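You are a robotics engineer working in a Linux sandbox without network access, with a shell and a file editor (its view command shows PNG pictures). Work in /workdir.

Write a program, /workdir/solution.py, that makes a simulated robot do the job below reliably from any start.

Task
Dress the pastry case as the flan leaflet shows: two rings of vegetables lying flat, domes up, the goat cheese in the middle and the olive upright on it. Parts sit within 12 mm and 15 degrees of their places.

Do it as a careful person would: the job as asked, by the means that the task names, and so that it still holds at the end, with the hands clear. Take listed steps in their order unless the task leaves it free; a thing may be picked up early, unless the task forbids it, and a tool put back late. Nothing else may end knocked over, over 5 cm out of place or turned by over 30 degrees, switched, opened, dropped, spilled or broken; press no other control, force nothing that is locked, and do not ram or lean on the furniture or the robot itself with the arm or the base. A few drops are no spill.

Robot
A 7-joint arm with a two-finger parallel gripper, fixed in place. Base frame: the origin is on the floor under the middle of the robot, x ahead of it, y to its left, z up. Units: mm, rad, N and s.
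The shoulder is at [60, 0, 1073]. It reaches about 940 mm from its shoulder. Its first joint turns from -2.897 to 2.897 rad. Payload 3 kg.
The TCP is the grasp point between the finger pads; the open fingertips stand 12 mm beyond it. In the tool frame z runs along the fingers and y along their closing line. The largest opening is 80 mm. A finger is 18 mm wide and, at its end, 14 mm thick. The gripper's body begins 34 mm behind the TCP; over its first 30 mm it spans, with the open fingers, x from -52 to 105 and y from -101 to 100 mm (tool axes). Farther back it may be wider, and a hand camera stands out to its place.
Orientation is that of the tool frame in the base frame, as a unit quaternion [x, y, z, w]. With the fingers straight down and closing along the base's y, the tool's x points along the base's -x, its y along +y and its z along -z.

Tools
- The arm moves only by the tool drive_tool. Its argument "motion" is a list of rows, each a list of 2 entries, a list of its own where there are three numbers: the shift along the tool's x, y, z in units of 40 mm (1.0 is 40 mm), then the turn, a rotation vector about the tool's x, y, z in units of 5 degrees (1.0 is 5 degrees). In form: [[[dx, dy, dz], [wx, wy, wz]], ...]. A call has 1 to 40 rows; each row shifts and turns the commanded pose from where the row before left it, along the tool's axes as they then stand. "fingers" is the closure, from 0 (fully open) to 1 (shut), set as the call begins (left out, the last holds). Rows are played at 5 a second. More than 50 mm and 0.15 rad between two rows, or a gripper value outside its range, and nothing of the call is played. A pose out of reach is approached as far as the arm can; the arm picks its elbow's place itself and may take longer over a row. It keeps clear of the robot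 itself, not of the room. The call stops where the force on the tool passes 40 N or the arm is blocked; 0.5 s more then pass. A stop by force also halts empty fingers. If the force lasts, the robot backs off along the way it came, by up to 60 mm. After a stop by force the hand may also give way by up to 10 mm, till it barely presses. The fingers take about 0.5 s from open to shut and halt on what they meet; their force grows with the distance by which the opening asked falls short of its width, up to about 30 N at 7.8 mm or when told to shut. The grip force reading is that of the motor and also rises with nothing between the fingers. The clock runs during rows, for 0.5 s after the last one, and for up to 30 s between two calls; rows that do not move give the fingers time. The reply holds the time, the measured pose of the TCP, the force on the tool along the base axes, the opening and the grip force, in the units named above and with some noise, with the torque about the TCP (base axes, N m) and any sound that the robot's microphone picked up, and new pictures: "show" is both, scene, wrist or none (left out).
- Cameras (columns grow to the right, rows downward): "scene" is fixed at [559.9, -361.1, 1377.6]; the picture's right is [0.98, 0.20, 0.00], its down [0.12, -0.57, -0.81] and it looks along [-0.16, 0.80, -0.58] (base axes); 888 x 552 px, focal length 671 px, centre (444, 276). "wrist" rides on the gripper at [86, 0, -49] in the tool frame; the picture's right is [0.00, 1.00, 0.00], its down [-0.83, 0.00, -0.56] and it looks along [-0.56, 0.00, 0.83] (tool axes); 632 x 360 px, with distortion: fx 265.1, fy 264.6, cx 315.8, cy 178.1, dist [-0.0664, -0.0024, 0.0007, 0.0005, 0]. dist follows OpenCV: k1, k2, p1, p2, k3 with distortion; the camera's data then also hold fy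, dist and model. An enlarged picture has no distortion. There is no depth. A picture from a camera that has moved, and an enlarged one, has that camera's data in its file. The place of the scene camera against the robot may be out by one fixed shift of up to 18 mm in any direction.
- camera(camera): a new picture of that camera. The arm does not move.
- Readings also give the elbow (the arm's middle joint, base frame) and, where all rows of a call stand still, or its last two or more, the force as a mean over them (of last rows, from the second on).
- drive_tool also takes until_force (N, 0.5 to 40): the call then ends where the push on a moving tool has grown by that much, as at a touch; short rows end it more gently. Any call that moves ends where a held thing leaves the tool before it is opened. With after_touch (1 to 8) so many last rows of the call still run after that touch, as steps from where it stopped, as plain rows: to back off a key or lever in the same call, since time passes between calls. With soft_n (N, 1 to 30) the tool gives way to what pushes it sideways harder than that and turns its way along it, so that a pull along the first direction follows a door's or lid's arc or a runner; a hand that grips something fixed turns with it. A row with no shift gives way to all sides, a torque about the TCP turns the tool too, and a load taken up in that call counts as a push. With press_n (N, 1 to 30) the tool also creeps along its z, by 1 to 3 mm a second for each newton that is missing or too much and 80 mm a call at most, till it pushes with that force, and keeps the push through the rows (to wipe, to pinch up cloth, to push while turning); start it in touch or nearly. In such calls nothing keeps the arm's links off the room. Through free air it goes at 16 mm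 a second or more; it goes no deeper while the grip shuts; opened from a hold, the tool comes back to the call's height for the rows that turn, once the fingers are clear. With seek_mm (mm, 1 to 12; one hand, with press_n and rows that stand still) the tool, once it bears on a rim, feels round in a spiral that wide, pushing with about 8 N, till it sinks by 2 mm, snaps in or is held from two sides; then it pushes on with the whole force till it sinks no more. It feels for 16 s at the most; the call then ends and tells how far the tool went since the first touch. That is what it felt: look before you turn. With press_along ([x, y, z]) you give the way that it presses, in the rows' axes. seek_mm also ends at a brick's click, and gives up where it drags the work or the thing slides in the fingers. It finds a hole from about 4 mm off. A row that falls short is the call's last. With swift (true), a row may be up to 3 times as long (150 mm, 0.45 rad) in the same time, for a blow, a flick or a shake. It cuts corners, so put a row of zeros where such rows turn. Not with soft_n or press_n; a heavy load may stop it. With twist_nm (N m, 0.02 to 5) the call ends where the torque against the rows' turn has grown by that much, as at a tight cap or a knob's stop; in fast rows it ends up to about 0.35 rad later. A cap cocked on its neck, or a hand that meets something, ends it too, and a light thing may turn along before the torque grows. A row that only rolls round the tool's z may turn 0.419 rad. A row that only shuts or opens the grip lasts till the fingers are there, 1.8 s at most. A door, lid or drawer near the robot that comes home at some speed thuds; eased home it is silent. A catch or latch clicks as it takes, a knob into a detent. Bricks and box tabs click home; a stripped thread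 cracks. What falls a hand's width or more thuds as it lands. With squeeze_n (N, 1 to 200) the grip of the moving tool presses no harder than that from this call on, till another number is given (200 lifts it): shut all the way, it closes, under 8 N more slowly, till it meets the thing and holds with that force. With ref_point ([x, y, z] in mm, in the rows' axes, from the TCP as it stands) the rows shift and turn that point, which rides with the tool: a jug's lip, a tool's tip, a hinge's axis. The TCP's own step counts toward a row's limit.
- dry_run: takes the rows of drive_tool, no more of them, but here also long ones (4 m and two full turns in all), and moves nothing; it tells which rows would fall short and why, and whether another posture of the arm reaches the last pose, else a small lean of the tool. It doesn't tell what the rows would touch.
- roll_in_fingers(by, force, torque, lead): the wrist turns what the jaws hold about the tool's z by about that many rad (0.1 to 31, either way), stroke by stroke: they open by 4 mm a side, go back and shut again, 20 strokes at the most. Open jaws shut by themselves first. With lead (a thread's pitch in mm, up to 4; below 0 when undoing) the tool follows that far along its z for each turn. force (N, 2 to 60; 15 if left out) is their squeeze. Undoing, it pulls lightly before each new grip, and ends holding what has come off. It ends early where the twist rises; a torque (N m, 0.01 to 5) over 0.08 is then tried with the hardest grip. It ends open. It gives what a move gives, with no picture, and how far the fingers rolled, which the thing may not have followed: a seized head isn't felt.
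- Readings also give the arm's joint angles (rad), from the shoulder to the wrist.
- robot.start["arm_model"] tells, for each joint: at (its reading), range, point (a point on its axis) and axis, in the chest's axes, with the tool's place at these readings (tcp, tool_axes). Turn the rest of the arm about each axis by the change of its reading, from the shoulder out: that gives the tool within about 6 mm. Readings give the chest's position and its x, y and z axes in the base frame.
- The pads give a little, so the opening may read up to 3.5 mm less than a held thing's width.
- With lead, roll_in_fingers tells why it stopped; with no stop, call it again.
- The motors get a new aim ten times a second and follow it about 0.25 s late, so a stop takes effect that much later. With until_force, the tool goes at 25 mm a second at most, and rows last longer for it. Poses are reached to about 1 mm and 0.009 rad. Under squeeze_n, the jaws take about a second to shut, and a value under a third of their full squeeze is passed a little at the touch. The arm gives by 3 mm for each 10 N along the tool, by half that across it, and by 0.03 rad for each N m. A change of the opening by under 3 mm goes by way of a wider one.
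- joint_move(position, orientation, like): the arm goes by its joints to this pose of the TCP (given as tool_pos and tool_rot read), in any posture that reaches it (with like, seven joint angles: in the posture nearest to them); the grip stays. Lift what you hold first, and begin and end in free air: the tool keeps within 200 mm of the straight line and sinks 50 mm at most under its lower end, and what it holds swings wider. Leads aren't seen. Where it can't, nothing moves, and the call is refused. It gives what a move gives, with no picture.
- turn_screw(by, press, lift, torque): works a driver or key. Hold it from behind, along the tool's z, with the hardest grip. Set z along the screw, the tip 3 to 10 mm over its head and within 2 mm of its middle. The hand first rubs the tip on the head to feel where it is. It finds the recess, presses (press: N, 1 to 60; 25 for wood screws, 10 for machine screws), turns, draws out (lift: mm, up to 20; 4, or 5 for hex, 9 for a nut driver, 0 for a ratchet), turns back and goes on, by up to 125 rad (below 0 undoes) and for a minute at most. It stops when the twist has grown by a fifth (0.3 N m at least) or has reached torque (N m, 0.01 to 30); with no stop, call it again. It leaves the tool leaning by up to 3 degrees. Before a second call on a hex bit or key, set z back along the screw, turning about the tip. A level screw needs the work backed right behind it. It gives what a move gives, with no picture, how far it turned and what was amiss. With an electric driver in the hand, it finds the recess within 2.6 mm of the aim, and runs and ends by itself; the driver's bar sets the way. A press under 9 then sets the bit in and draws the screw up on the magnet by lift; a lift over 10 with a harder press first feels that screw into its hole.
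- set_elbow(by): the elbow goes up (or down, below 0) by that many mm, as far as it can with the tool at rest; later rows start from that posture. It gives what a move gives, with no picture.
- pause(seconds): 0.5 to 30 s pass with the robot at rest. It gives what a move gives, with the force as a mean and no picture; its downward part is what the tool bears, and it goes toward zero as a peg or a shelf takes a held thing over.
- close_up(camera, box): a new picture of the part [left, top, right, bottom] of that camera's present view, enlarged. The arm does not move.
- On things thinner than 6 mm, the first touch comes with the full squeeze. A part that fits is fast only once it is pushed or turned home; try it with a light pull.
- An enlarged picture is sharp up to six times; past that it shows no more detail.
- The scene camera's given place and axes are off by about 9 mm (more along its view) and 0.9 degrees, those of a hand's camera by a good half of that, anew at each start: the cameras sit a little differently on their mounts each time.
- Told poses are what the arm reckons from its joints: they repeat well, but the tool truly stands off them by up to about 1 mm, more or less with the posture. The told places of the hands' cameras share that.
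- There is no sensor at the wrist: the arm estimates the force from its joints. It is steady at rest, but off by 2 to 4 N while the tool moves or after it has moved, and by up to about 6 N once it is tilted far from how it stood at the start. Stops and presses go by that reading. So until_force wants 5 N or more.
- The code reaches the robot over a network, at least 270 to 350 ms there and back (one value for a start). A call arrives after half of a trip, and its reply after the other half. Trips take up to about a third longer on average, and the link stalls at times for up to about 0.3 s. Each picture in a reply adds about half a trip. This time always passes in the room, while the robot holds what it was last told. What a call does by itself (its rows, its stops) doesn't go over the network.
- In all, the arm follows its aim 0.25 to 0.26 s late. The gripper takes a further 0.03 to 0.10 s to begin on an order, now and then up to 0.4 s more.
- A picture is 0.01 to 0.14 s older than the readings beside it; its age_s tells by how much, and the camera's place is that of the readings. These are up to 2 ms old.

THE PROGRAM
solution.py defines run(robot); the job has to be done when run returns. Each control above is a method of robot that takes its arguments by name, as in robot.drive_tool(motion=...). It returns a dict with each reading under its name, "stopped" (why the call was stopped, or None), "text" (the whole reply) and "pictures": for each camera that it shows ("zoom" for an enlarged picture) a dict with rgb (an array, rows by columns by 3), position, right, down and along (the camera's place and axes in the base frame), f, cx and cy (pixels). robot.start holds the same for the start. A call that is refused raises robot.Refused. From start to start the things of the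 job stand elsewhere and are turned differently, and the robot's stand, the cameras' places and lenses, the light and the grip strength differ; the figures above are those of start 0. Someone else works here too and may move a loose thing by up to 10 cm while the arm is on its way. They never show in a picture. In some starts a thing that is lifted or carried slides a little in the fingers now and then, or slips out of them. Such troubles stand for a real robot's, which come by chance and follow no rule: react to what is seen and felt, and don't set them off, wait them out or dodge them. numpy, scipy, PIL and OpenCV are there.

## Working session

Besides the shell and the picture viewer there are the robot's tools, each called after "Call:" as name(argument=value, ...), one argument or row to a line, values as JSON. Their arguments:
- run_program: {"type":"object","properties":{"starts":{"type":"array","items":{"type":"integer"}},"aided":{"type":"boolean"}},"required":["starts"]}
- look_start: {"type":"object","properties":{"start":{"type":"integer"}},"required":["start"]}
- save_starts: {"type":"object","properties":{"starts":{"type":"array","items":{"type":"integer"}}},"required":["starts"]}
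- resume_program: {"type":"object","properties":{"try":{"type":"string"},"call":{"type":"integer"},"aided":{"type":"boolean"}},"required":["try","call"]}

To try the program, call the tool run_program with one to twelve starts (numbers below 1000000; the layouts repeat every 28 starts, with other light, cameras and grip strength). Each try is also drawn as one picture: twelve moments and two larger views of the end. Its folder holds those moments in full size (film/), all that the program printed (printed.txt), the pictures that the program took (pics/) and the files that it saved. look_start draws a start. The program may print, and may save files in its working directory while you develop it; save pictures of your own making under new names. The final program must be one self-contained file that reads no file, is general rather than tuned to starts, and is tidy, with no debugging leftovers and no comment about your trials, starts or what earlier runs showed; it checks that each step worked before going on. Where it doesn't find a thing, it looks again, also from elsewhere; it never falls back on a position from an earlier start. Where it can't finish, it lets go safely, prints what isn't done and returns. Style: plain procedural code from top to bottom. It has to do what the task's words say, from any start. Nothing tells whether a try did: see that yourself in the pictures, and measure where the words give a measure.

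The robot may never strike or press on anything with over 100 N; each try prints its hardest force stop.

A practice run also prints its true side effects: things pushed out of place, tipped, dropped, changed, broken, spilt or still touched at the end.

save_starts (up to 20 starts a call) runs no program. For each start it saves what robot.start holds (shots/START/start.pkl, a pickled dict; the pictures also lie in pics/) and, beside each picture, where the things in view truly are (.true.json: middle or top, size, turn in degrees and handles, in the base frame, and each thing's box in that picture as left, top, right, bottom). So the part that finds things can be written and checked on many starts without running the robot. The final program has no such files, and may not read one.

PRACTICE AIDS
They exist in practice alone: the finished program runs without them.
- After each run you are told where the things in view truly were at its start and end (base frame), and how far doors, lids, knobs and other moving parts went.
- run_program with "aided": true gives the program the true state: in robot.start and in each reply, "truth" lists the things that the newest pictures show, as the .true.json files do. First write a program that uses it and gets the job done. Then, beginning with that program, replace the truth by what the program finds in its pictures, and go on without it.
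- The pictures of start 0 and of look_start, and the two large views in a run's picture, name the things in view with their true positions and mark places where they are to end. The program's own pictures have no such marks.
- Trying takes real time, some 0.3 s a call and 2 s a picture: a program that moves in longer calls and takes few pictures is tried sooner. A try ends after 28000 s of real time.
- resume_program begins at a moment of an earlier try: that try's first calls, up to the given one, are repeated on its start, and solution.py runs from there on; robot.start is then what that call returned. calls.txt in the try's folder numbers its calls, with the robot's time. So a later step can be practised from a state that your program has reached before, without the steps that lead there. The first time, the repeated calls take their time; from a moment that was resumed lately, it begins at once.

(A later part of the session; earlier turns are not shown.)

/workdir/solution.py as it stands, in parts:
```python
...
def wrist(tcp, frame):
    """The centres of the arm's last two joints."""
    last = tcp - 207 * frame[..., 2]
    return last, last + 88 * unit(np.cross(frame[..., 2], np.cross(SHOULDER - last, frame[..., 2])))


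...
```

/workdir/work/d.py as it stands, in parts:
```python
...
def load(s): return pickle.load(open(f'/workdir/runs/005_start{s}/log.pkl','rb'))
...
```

View /workdir/work/end040.png

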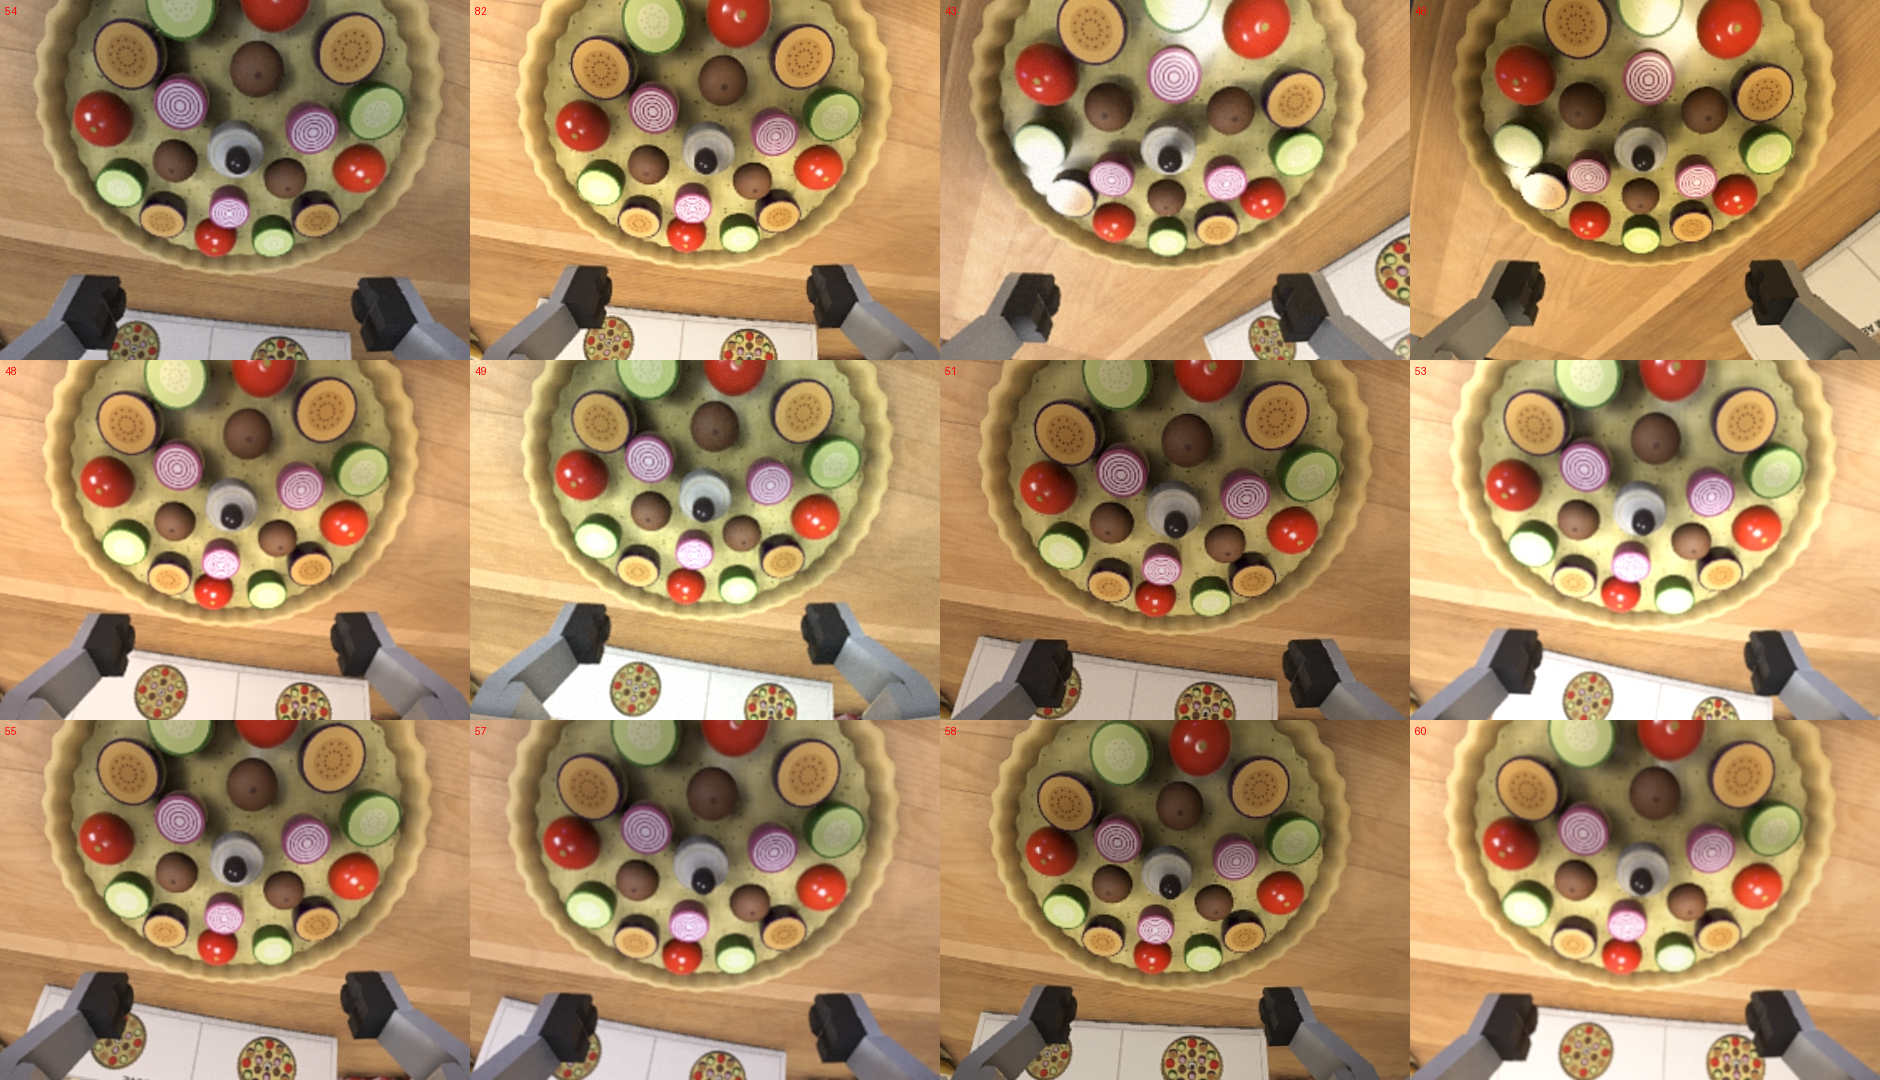

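```bash
cd /workdir/work; cat > meas040.py <<'E'
import numpy as np
K="tca"*4+"omo"
D={
54:((580,-90,-90),"484 -90 533 -9 502 -42 580 7 661 -40 656 -137 580 -186 499 -139 628 -12 676 -90 629 -172 532 -166 555 -132 604 -133 554 -45"),
82:((580,-90,-90),"485 -88 532 -7 500 -44 579 8 662 -39 628 -13 580 -184 499 -137 659 -134 676 -88 627 -169 532 -167 553 -131 605 -132 554 -43"),
43:((368,523,-45),"300 592 345 433 393 436 435 456 276 548 454 548 436 592 391 616 282 498 301 456 460 501 348 611 405 560 418 510 317 537"),
46:((544,346,-45),"612 414 453 370 521 433 477 279 568 438 632 372 476 416 522 256 565 258 613 279 638 323 455 326 496 360 507 309 582 382"),
48:((474,417,-45),"404 349 452 326 387 393 407 485 380 444 559 443 542 350 567 396 495 329 542 486 497 511 449 505 423 432 436 381 487 370"),
49:((297,453,-45),"368 521 276 357 210 432 231 518 205 476 321 365 231 385 323 545 272 537 366 383 393 429 386 474 312 402 263 411 250 465"),
51:((438,453,-45),"370 384 530 427 417 540 504 385 346 475 351 428 505 519 415 359 461 366 370 519 460 544 523 477 475 487 404 414 389 466"),
53:((438,451,-45),"372 382 415 358 415 537 371 518 345 473 459 361 509 383 464 544 527 474 507 517 531 427 351 431 475 487 404 413 452 400"),
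55:((438,382,-45),"510 316 415 290 352 357 370 450 344 407 414 468 371 314 460 475 526 402 506 450 529 360 458 294 452 335 423 430 475 419"),
57:((403,488,-45),"336 418 381 395 315 465 334 556 311 510 378 574 472 556 497 465 428 400 472 419 427 579 489 512 417 440 370 447 440 522"),
58:((509,382,-45),"441 314 416 404 486 468 576 314 601 357 422 357 440 450 485 291 534 294 577 450 531 471 597 401 522 334 494 428 458 395"),
60:((509,382,-45),"443 315 417 404 534 294 442 450 604 356 489 471 577 313 487 290 422 360 579 451 533 472 598 406 460 395 472 343 524 335")}
P={"t":(96,[0,90,180,270]),"c":(96,[30,120,210,300]),"a":(96,[60,150,240,330]),"o":(49.5,[90,210,330]),"m":(49.5,[30,150,270])}
for s,((x,y,t),v) in D.items():
    v=np.array(v.split(),float).reshape(-1,2); e=[]
    for k,p in zip(K,v):
        r,A=P[k]; A=np.radians(np.array(A)+t)
        e.append(np.hypot(x+r*np.cos(A)-p[0],y+r*np.sin(A)-p[1]).min())
    print(s,"max %.1f mean %.1f"%(max(e),np.mean(e)))
E
python3 meas040.py; cd ..; for s in 54 82 43 46 48 49 51 53 55 57 58 60; do echo $s $(grep -c joint_move runs/040_start$s/calls.txt) $(grep -ci "left\|slip" runs/040_start$s/calls.txt); done; cmp solution.py runs/040_start60/solution.py && echo same; python3 -c "
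from PIL import Image; print(Image.open('runs/040_start60/film.png').size)"
```

```text
54 max 7.2 mean 2.6
82 max 6.1 mean 3.2
43 max 6.8 mean 3.2
46 max 6.1 mean 3.0
48 max 7.8 mean 3.3
49 max 8.7 mean 4.0
51 max 7.8 mean 3.4
53 max 7.5 mean 3.2
55 max 6.8 mean 3.2
57 max 6.8 mean 3.3
58 max 7.5 mean 2.9
60 max 6.4 mean 3.1
54 0 0
82 0 0
43 0 0
46 0 0
48 0 0
49 0 0
51 0 0
53 0 0
55 0 0
57 0 0
58 0 0
60 0 0
same
(1280, 1000)
```

View /workdir/runs/040_start60/film.png

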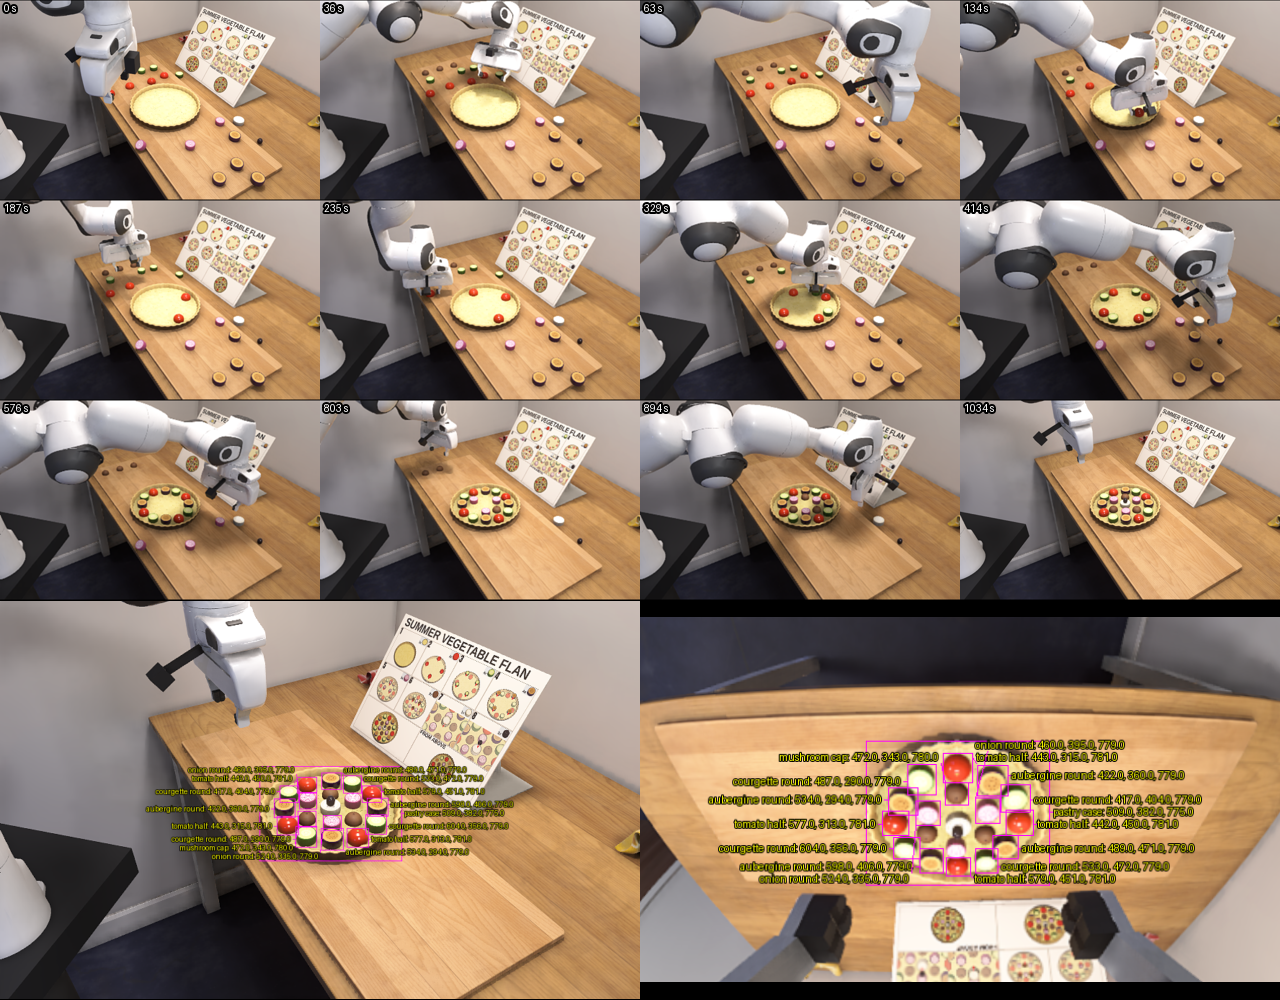

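```bash
cd /workdir; grep -c joint_move runs/039_start26/calls.txt; python3 - <<'E'
import glob, json, numpy as np
for s in [54, 82, 43, 46, 48, 49, 51, 53, 55, 57, 58, 60]:
    f=sorted(glob.glob(f'runs/040_start{s}/pics/*wrist.json'),key=lambda p:int(p.split('/')[-1].split('_')[0]))
    J=[json.load(open(p)) for p in f]; n=[int(p.split('/')[-1].split('_')[0]) for p in f]
    z=np.array([j['position'][2] for j in J])
    hits=[];i=20
    while i<len(z)-2:
        if 984<z[i]<1015 and np.ptp(z[i:i+3])<4: hits.append((n[i],int(z[i]))); i+=3
        else: i+=1
    print(s,len(f),hits)
E
grep -n "#" solution.py | cut -c1-170; sed -n 1,60p solution.py
```

```text
4
54 133 [(154, 1002)]
82 148 [(238, 990), (280, 989)]
43 134 []
46 129 []
48 144 [(144, 1011)]
49 147 [(337, 1000), (437, 1000)]
51 142 []
53 146 [(273, 1002)]
55 141 []
57 138 [(450, 1010)]
58 139 []
60 157 [(396, 1011)]
9:# ---------------------------------------------------------------- the things
11:# The leaflet's steps: kind, ring radius, angles in degrees (90 is the far side).
20:# The inner ring is laid a little wide, so that the fingers can bring the cheese in.
34:# Every part is a solid of revolution: (radius, height) pairs from its underside up. The case is its rim.
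42:# Sheen makes a thing look smaller than it is, by this much all round.
44:# The mix of brightness, redness and blueness in which a thing, or its cut face, stands out from what is round it.
50:# The redness and blueness of the table's wood, by which each camera's colour cast is evened out.
60:# ---------------------------------------------------------------- the robot
75:# ---------------------------------------------------------------- geometry
156:# ---------------------------------------------------------------- pictures
270:# ---------------------------------------------------------------- fitting outlines
348:    # From close by, the onion's outermost ring looks like a part of its skin.
359:    # Against another part, any change of colour counts as an edge.
372:    # The cheese's white side merges either with its face or, in the shade, with the ground.
384:    # Blur and sheen shift all edges of one picture alike, so their common offset counts for little.
411:# ---------------------------------------------------------------- the hand camera's mount
413:# Views of one spot that differ enough to show the mount's error: height, yaw, slant of the sight line, pitch.
501:# ---------------------------------------------------------------- the case, the board and the leaflet
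604:# ---------------------------------------------------------------- finding the parts
606:# The share of its outline that a well-seen part shows.
718:        # Views that disagree are taken as spoilt by glare, unless another pose suits them all.
764:    # A part that is seen just where it was needs less proof than a new one.
768:        # A part that is not accounted for may lie on top of others.
797:# ---------------------------------------------------------------- the hand and its room to move
872:# ---------------------------------------------------------------- moving
927:    # A wrist that has bent over backward can rise only with the fingers pointing outward.
939:            # Till the wrist is bent forward, the last joint only leaves its stop, lest the hand meet the forearm.
1009:# ---------------------------------------------------------------- choosing how to grip and how to set down
1030:        # An overturned dome is taken at a slant, so that righting the hand begins to turn it over.
1155:# ---------------------------------------------------------------- getting to know the table
1322:# ---------------------------------------------------------------- moving one part
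1345:    # The olive is too round to show how it is turned.
1353:    # One picture tells little about the distance along the line of sight.
1366:        # So far out, only a look from the robot's side is slanted enough to show the part's height.
1526:# ---------------------------------------------------------------- the recipe
"""Dress the pastry case as the flan leaflet shows. Lengths are in mm, angles in rad."""
import cv2
import numpy as np
from scipy import ndimage, optimize
from scipy.spatial.transform import Rotation

UP = np.array([0.0, 0.0, 1.0])

# ---------------------------------------------------------------- the things

# The leaflet's steps: kind, ring radius, angles in degrees (90 is the far side).
RECIPE = [("tomato", 96.0, (0, 90, 180, 270)),
          ("courgette", 96.0, (30, 120, 210, 300)),
          ("aubergine", 96.0, (60, 150, 240, 330)),
          ("onion", 49.5, (90, 210, 330)),
          ("mushroom", 49.5, (30, 150, 270)),
          ("cheese", 0.0, (0,)),
          ("olive", 0.0, (0,))]
COUNT = {kind: len(angles) for kind, _, angles in RECIPE}
# The inner ring is laid a little wide, so that the fingers can bring the cheese in.
FINGER_ROOM = {"onion": 2.5, "mushroom": 2.5}
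DOMES = ("tomato", "mushroom")


def disc(radius, height):
    return np.array([(radius - 0.9, 0), (radius, 0.9), (radius, height - 0.9), (radius - 0.9, height)])


def dome(radius, height, skirt):
    t = np.linspace(0, 1.5, 9)
    return np.vstack([(radius, 0), np.c_[radius * np.cos(t), skirt + (height - skirt) * np.sin(t)]])


# Every part is a solid of revolution: (radius, height) pairs from its underside up. The case is its rim.
PROFILE = {"tomato": dome(20, 21, 4), "courgette": disc(19, 17), "aubergine": disc(20, 17),
           "onion": disc(17, 17), "mushroom": dome(17, 18, 3), "cheese": disc(20, 16),
           "olive": np.array([(5.0, 0), (8.5, 5), (8.5, 15), (5.0, 20)]),
           "case": np.array([(134.0, 0.0)])}
RADIUS = {kind: p[:, 0].max() for kind, p in PROFILE.items()}
HEIGHT = {kind: p[:, 1].max() for kind, p in PROFILE.items()}
FACE_RADIUS = {"courgette": 17.3, "aubergine": 18.2, "onion": 16.0, "cheese": 19.7}
# Sheen makes a thing look smaller than it is, by this much all round.
SHEEN = {"tomato": 0.45, "courgette": 0.35, "aubergine": 0.45, "onion": 0.65, "cheese": 0.3, "olive": 0.7}
# The mix of brightness, redness and blueness in which a thing, or its cut face, stands out from what is round it.
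CONTRAST = {"tomato": (0, 0.8, 0), "courgette": (-0.35, -1.3, -0.8), "aubergine": (-0.6, 0.8, 0.6),
            "onion": (-0.25, 1.0, 0.8), "mushroom": (-0.6, 1.4, 1.2), "cheese": (-0.3, -0.7, 2.0),
            "olive": (-0.4, 0, 0.2), "case": (0.3, -3.0, -1.6)}
FACE_CONTRAST = {"courgette": (0.8, -0.4, 0.4), "aubergine": (0.8, 0, 0), "onion": (0.6, 0, 0.6),
                 "cheese": (0.7, -0.5, 1.2)}
# The redness and blueness of the table's wood, by which each camera's colour cast is evened out.
WOOD = np.array([0.255, -0.38])
CASE_WALL = np.array([(118.0, -26.0), (137.0, -26.0), (137.0, 0.0), (127.5, 0.0)])
RIM_OVER_FILLING = 17.0
FILLING_OVER_BOARD = 9.0
BOARD_SIZE = (857.0, 327.0)
BOARD_THICKNESS = 12.0
LEAFLET_WIDTH = 426.0
LEAFLET_LEAN = np.radians(30)

# ---------------------------------------------------------------- the robot
```

```bash
cd /workdir; python3 - <<'E'
import glob
from PIL import Image, ImageDraw
H=[(54,154),(82,238),(82,280),(48,144),(49,337),(49,437),(53,273),(57,450),(60,396)]
M=Image.new('RGB',(6*316,len(H)*180))
for r,(s,h) in enumerate(H):
    f=sorted(glob.glob(f'runs/040_start{s}/pics/*wrist.png'),key=lambda p:int(p.split('/')[-1].split('_')[0]))
    n=[int(p.split('/')[-1].split('_')[0]) for p in f]; i=n.index(h)
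    for c,k in enumerate(range(i-5,i+1)):
        im=Image.open(f[k]).convert('RGB').resize((316,180)); ImageDraw.Draw(im).text((3,3),f"{s}:{n[k]}",fill=(0,0,255))
        M.paste(im,(c*316,r*180))
M.save('work/rec040.png')
E
```

```text
(no output)
```

View /workdir/work/rec040.png

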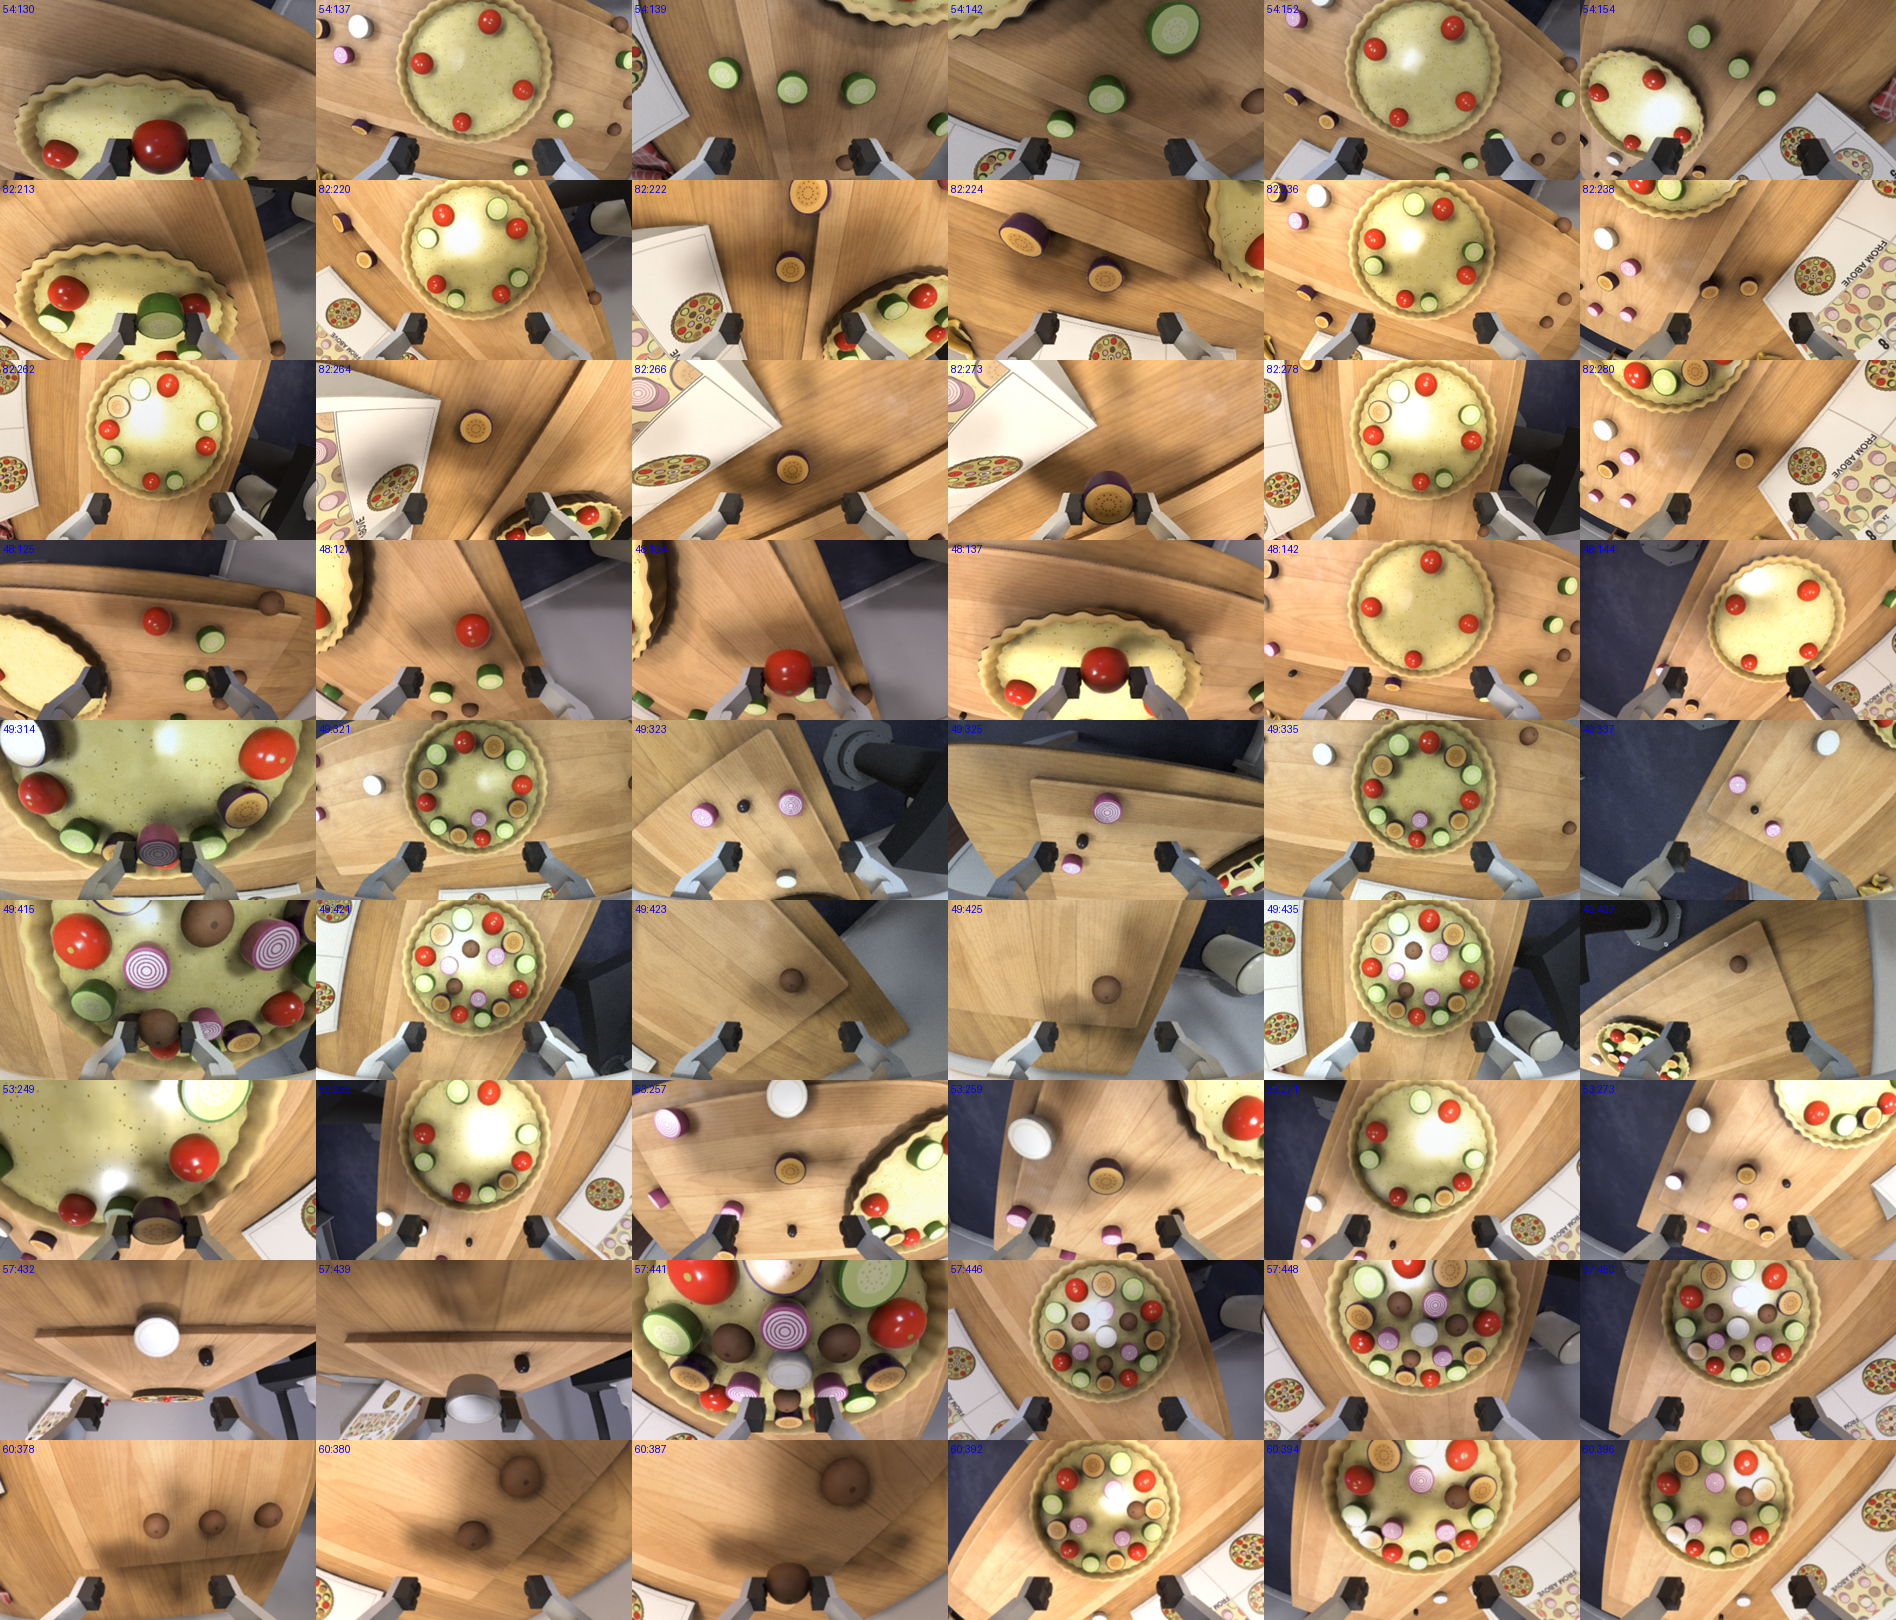

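Call:
run_program(
  starts=[26],
)

```text
start 26: the program ran to its end; ended at 867 s after 420 calls; force stops 0; side effects: none; picture: runs/041_start26/film.png
truly, at the start (base frame, mm): pastry case middle [580.0, -90.0, 775.0], turned -90.0 degrees; tomato half middle [484.0, 92.0, 772.0], turned -84.0 degrees; courgette round middle [464.0, 198.0, 770.0], turned 48.0 degrees; aubergine round middle [433.0, -312.0, 770.0], turned -175.0 degrees; tomato half middle [545.0, 109.0, 772.0], turned -6.0 degrees; courgette round middle [618.0, 116.0, 770.0], turned 106.0 degrees; aubergine round middle [774.0, -220.0, 758.0], turned -150.0 degrees; tomato half middle [770.0, -70.0, 760.0], turned -86.0 degrees; courgette round middle [778.0, 84.0, 758.0], turned 3.0 degrees; aubergine round middle [757.0, -305.0, 766.0], turned 157.0 degrees; tomato half middle [770.0, 14.0, 760.0], turned -13.0 degrees; courgette round middle [697.0, 106.0, 770.0], turned 69.0 degrees; aubergine round middle [563.0, -404.0, 770.0], turned -5.0 degrees; onion round middle [538.0, -519.0, 770.0], turned -76.0 degrees; mushroom cap middle [401.0, 160.0, 765.0], turned 95.0 degrees; onion round middle [622.0, -475.0, 770.0], turned 120.0 degrees
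truly, at the end (base frame, mm): pastry case middle [580.0, -90.0, 775.0], turned -90.0 degrees; tomato half middle [483.0, -90.0, 781.0], turned -134.0 degrees; courgette round middle [529.0, -9.0, 779.0], turned -54.0 degrees; aubergine round middle [502.0, -42.0, 779.0], turned 105.0 degrees; tomato half middle [579.0, 7.0, 781.0], turned 47.0 degrees; courgette round middle [661.0, -40.0, 779.0], turned -176.0 degrees; aubergine round middle [657.0, -137.0, 779.0], turned -162.0 degrees; tomato half middle [580.0, -185.0, 781.0], turned -20.0 degrees; courgette round middle [498.0, -139.0, 779.0], turned 81.0 degrees; aubergine round middle [623.0, -10.0, 779.0], turned -96.0 degrees; tomato half middle [676.0, -90.0, 781.0], turned -26.0 degrees; courgette round middle [628.0, -170.0, 779.0], turned 12.0 degrees; aubergine round middle [533.0, -169.0, 779.0], turned -102.0 degrees; onion round middle [553.0, -135.0, 779.0], turned -14.0 degrees; mushroom cap middle [601.0, -135.0, 780.0], turned 40.0 degrees; onion round middle [554.0, -45.0, 779.0], turned 118.0 degrees
The flan is dressed.
```

```bash
cd /workdir; echo joint_moves $(grep -c joint_move runs/041_start26/calls.txt); cmp solution.py /tmp/solution_0740.py && echo "solution.py is the tested file"; python3 - <<'E'
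import glob, json, numpy as np
from PIL import Image
f=sorted(glob.glob('runs/041_start26/pics/*wrist.json'),key=lambda p:int(p.split('/')[-1].split('_')[0]))
n=[int(p.split('/')[-1].split('_')[0]) for p in f]; z=np.array([json.load(open(p))['position'][2] for p in f])
print("searches",[(n[i],int(z[i])) for i in range(20,len(z)-2) if 984<z[i]<1015 and np.ptp(z[i:i+3])<4])
M=Image.new('RGB',(1264,360))
for c,k in enumerate((-2,-1)): M.paste(Image.open(f[k].replace('.json','.png')).convert('RGB'),(632*c,0))
M.save('work/end041.png')
v=np.array("483 -90 529 -9 502 -42 579 7 661 -40 657 -137 580 -185 498 -139 623 -10 676 -90 628 -170 533 -169 553 -135 601 -135 554 -45".split(),float).reshape(-1,2)
P={"t":(96,[0,90,180,270]),"c":(96,[30,120,210,300]),"a":(96,[60,150,240,330]),"o":(49.5,[90,210,330]),"m":(49.5,[30,150,270])}
print(max(np.hypot(580+P[k][0]*np.cos(np.radians(np.array(P[k][1])-90))-p[0],-90+P[k][0]*np.sin(np.radians(np.array(P[k][1])-90))-p[1]).min() for k,p in zip("tca"*4+"omo",v)))
E
```

```text
joint_moves 0
solution.py is the tested file
searches []
6.219359328006308
```

View /workdir/work/end041.png

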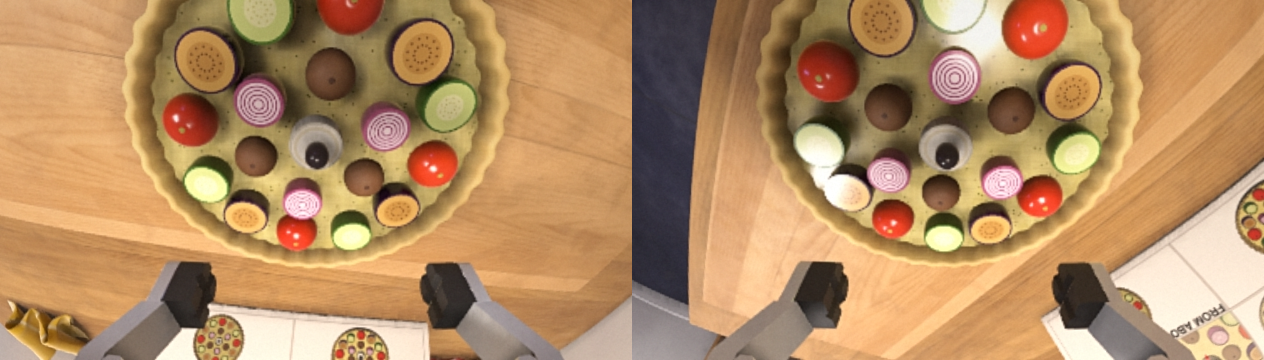

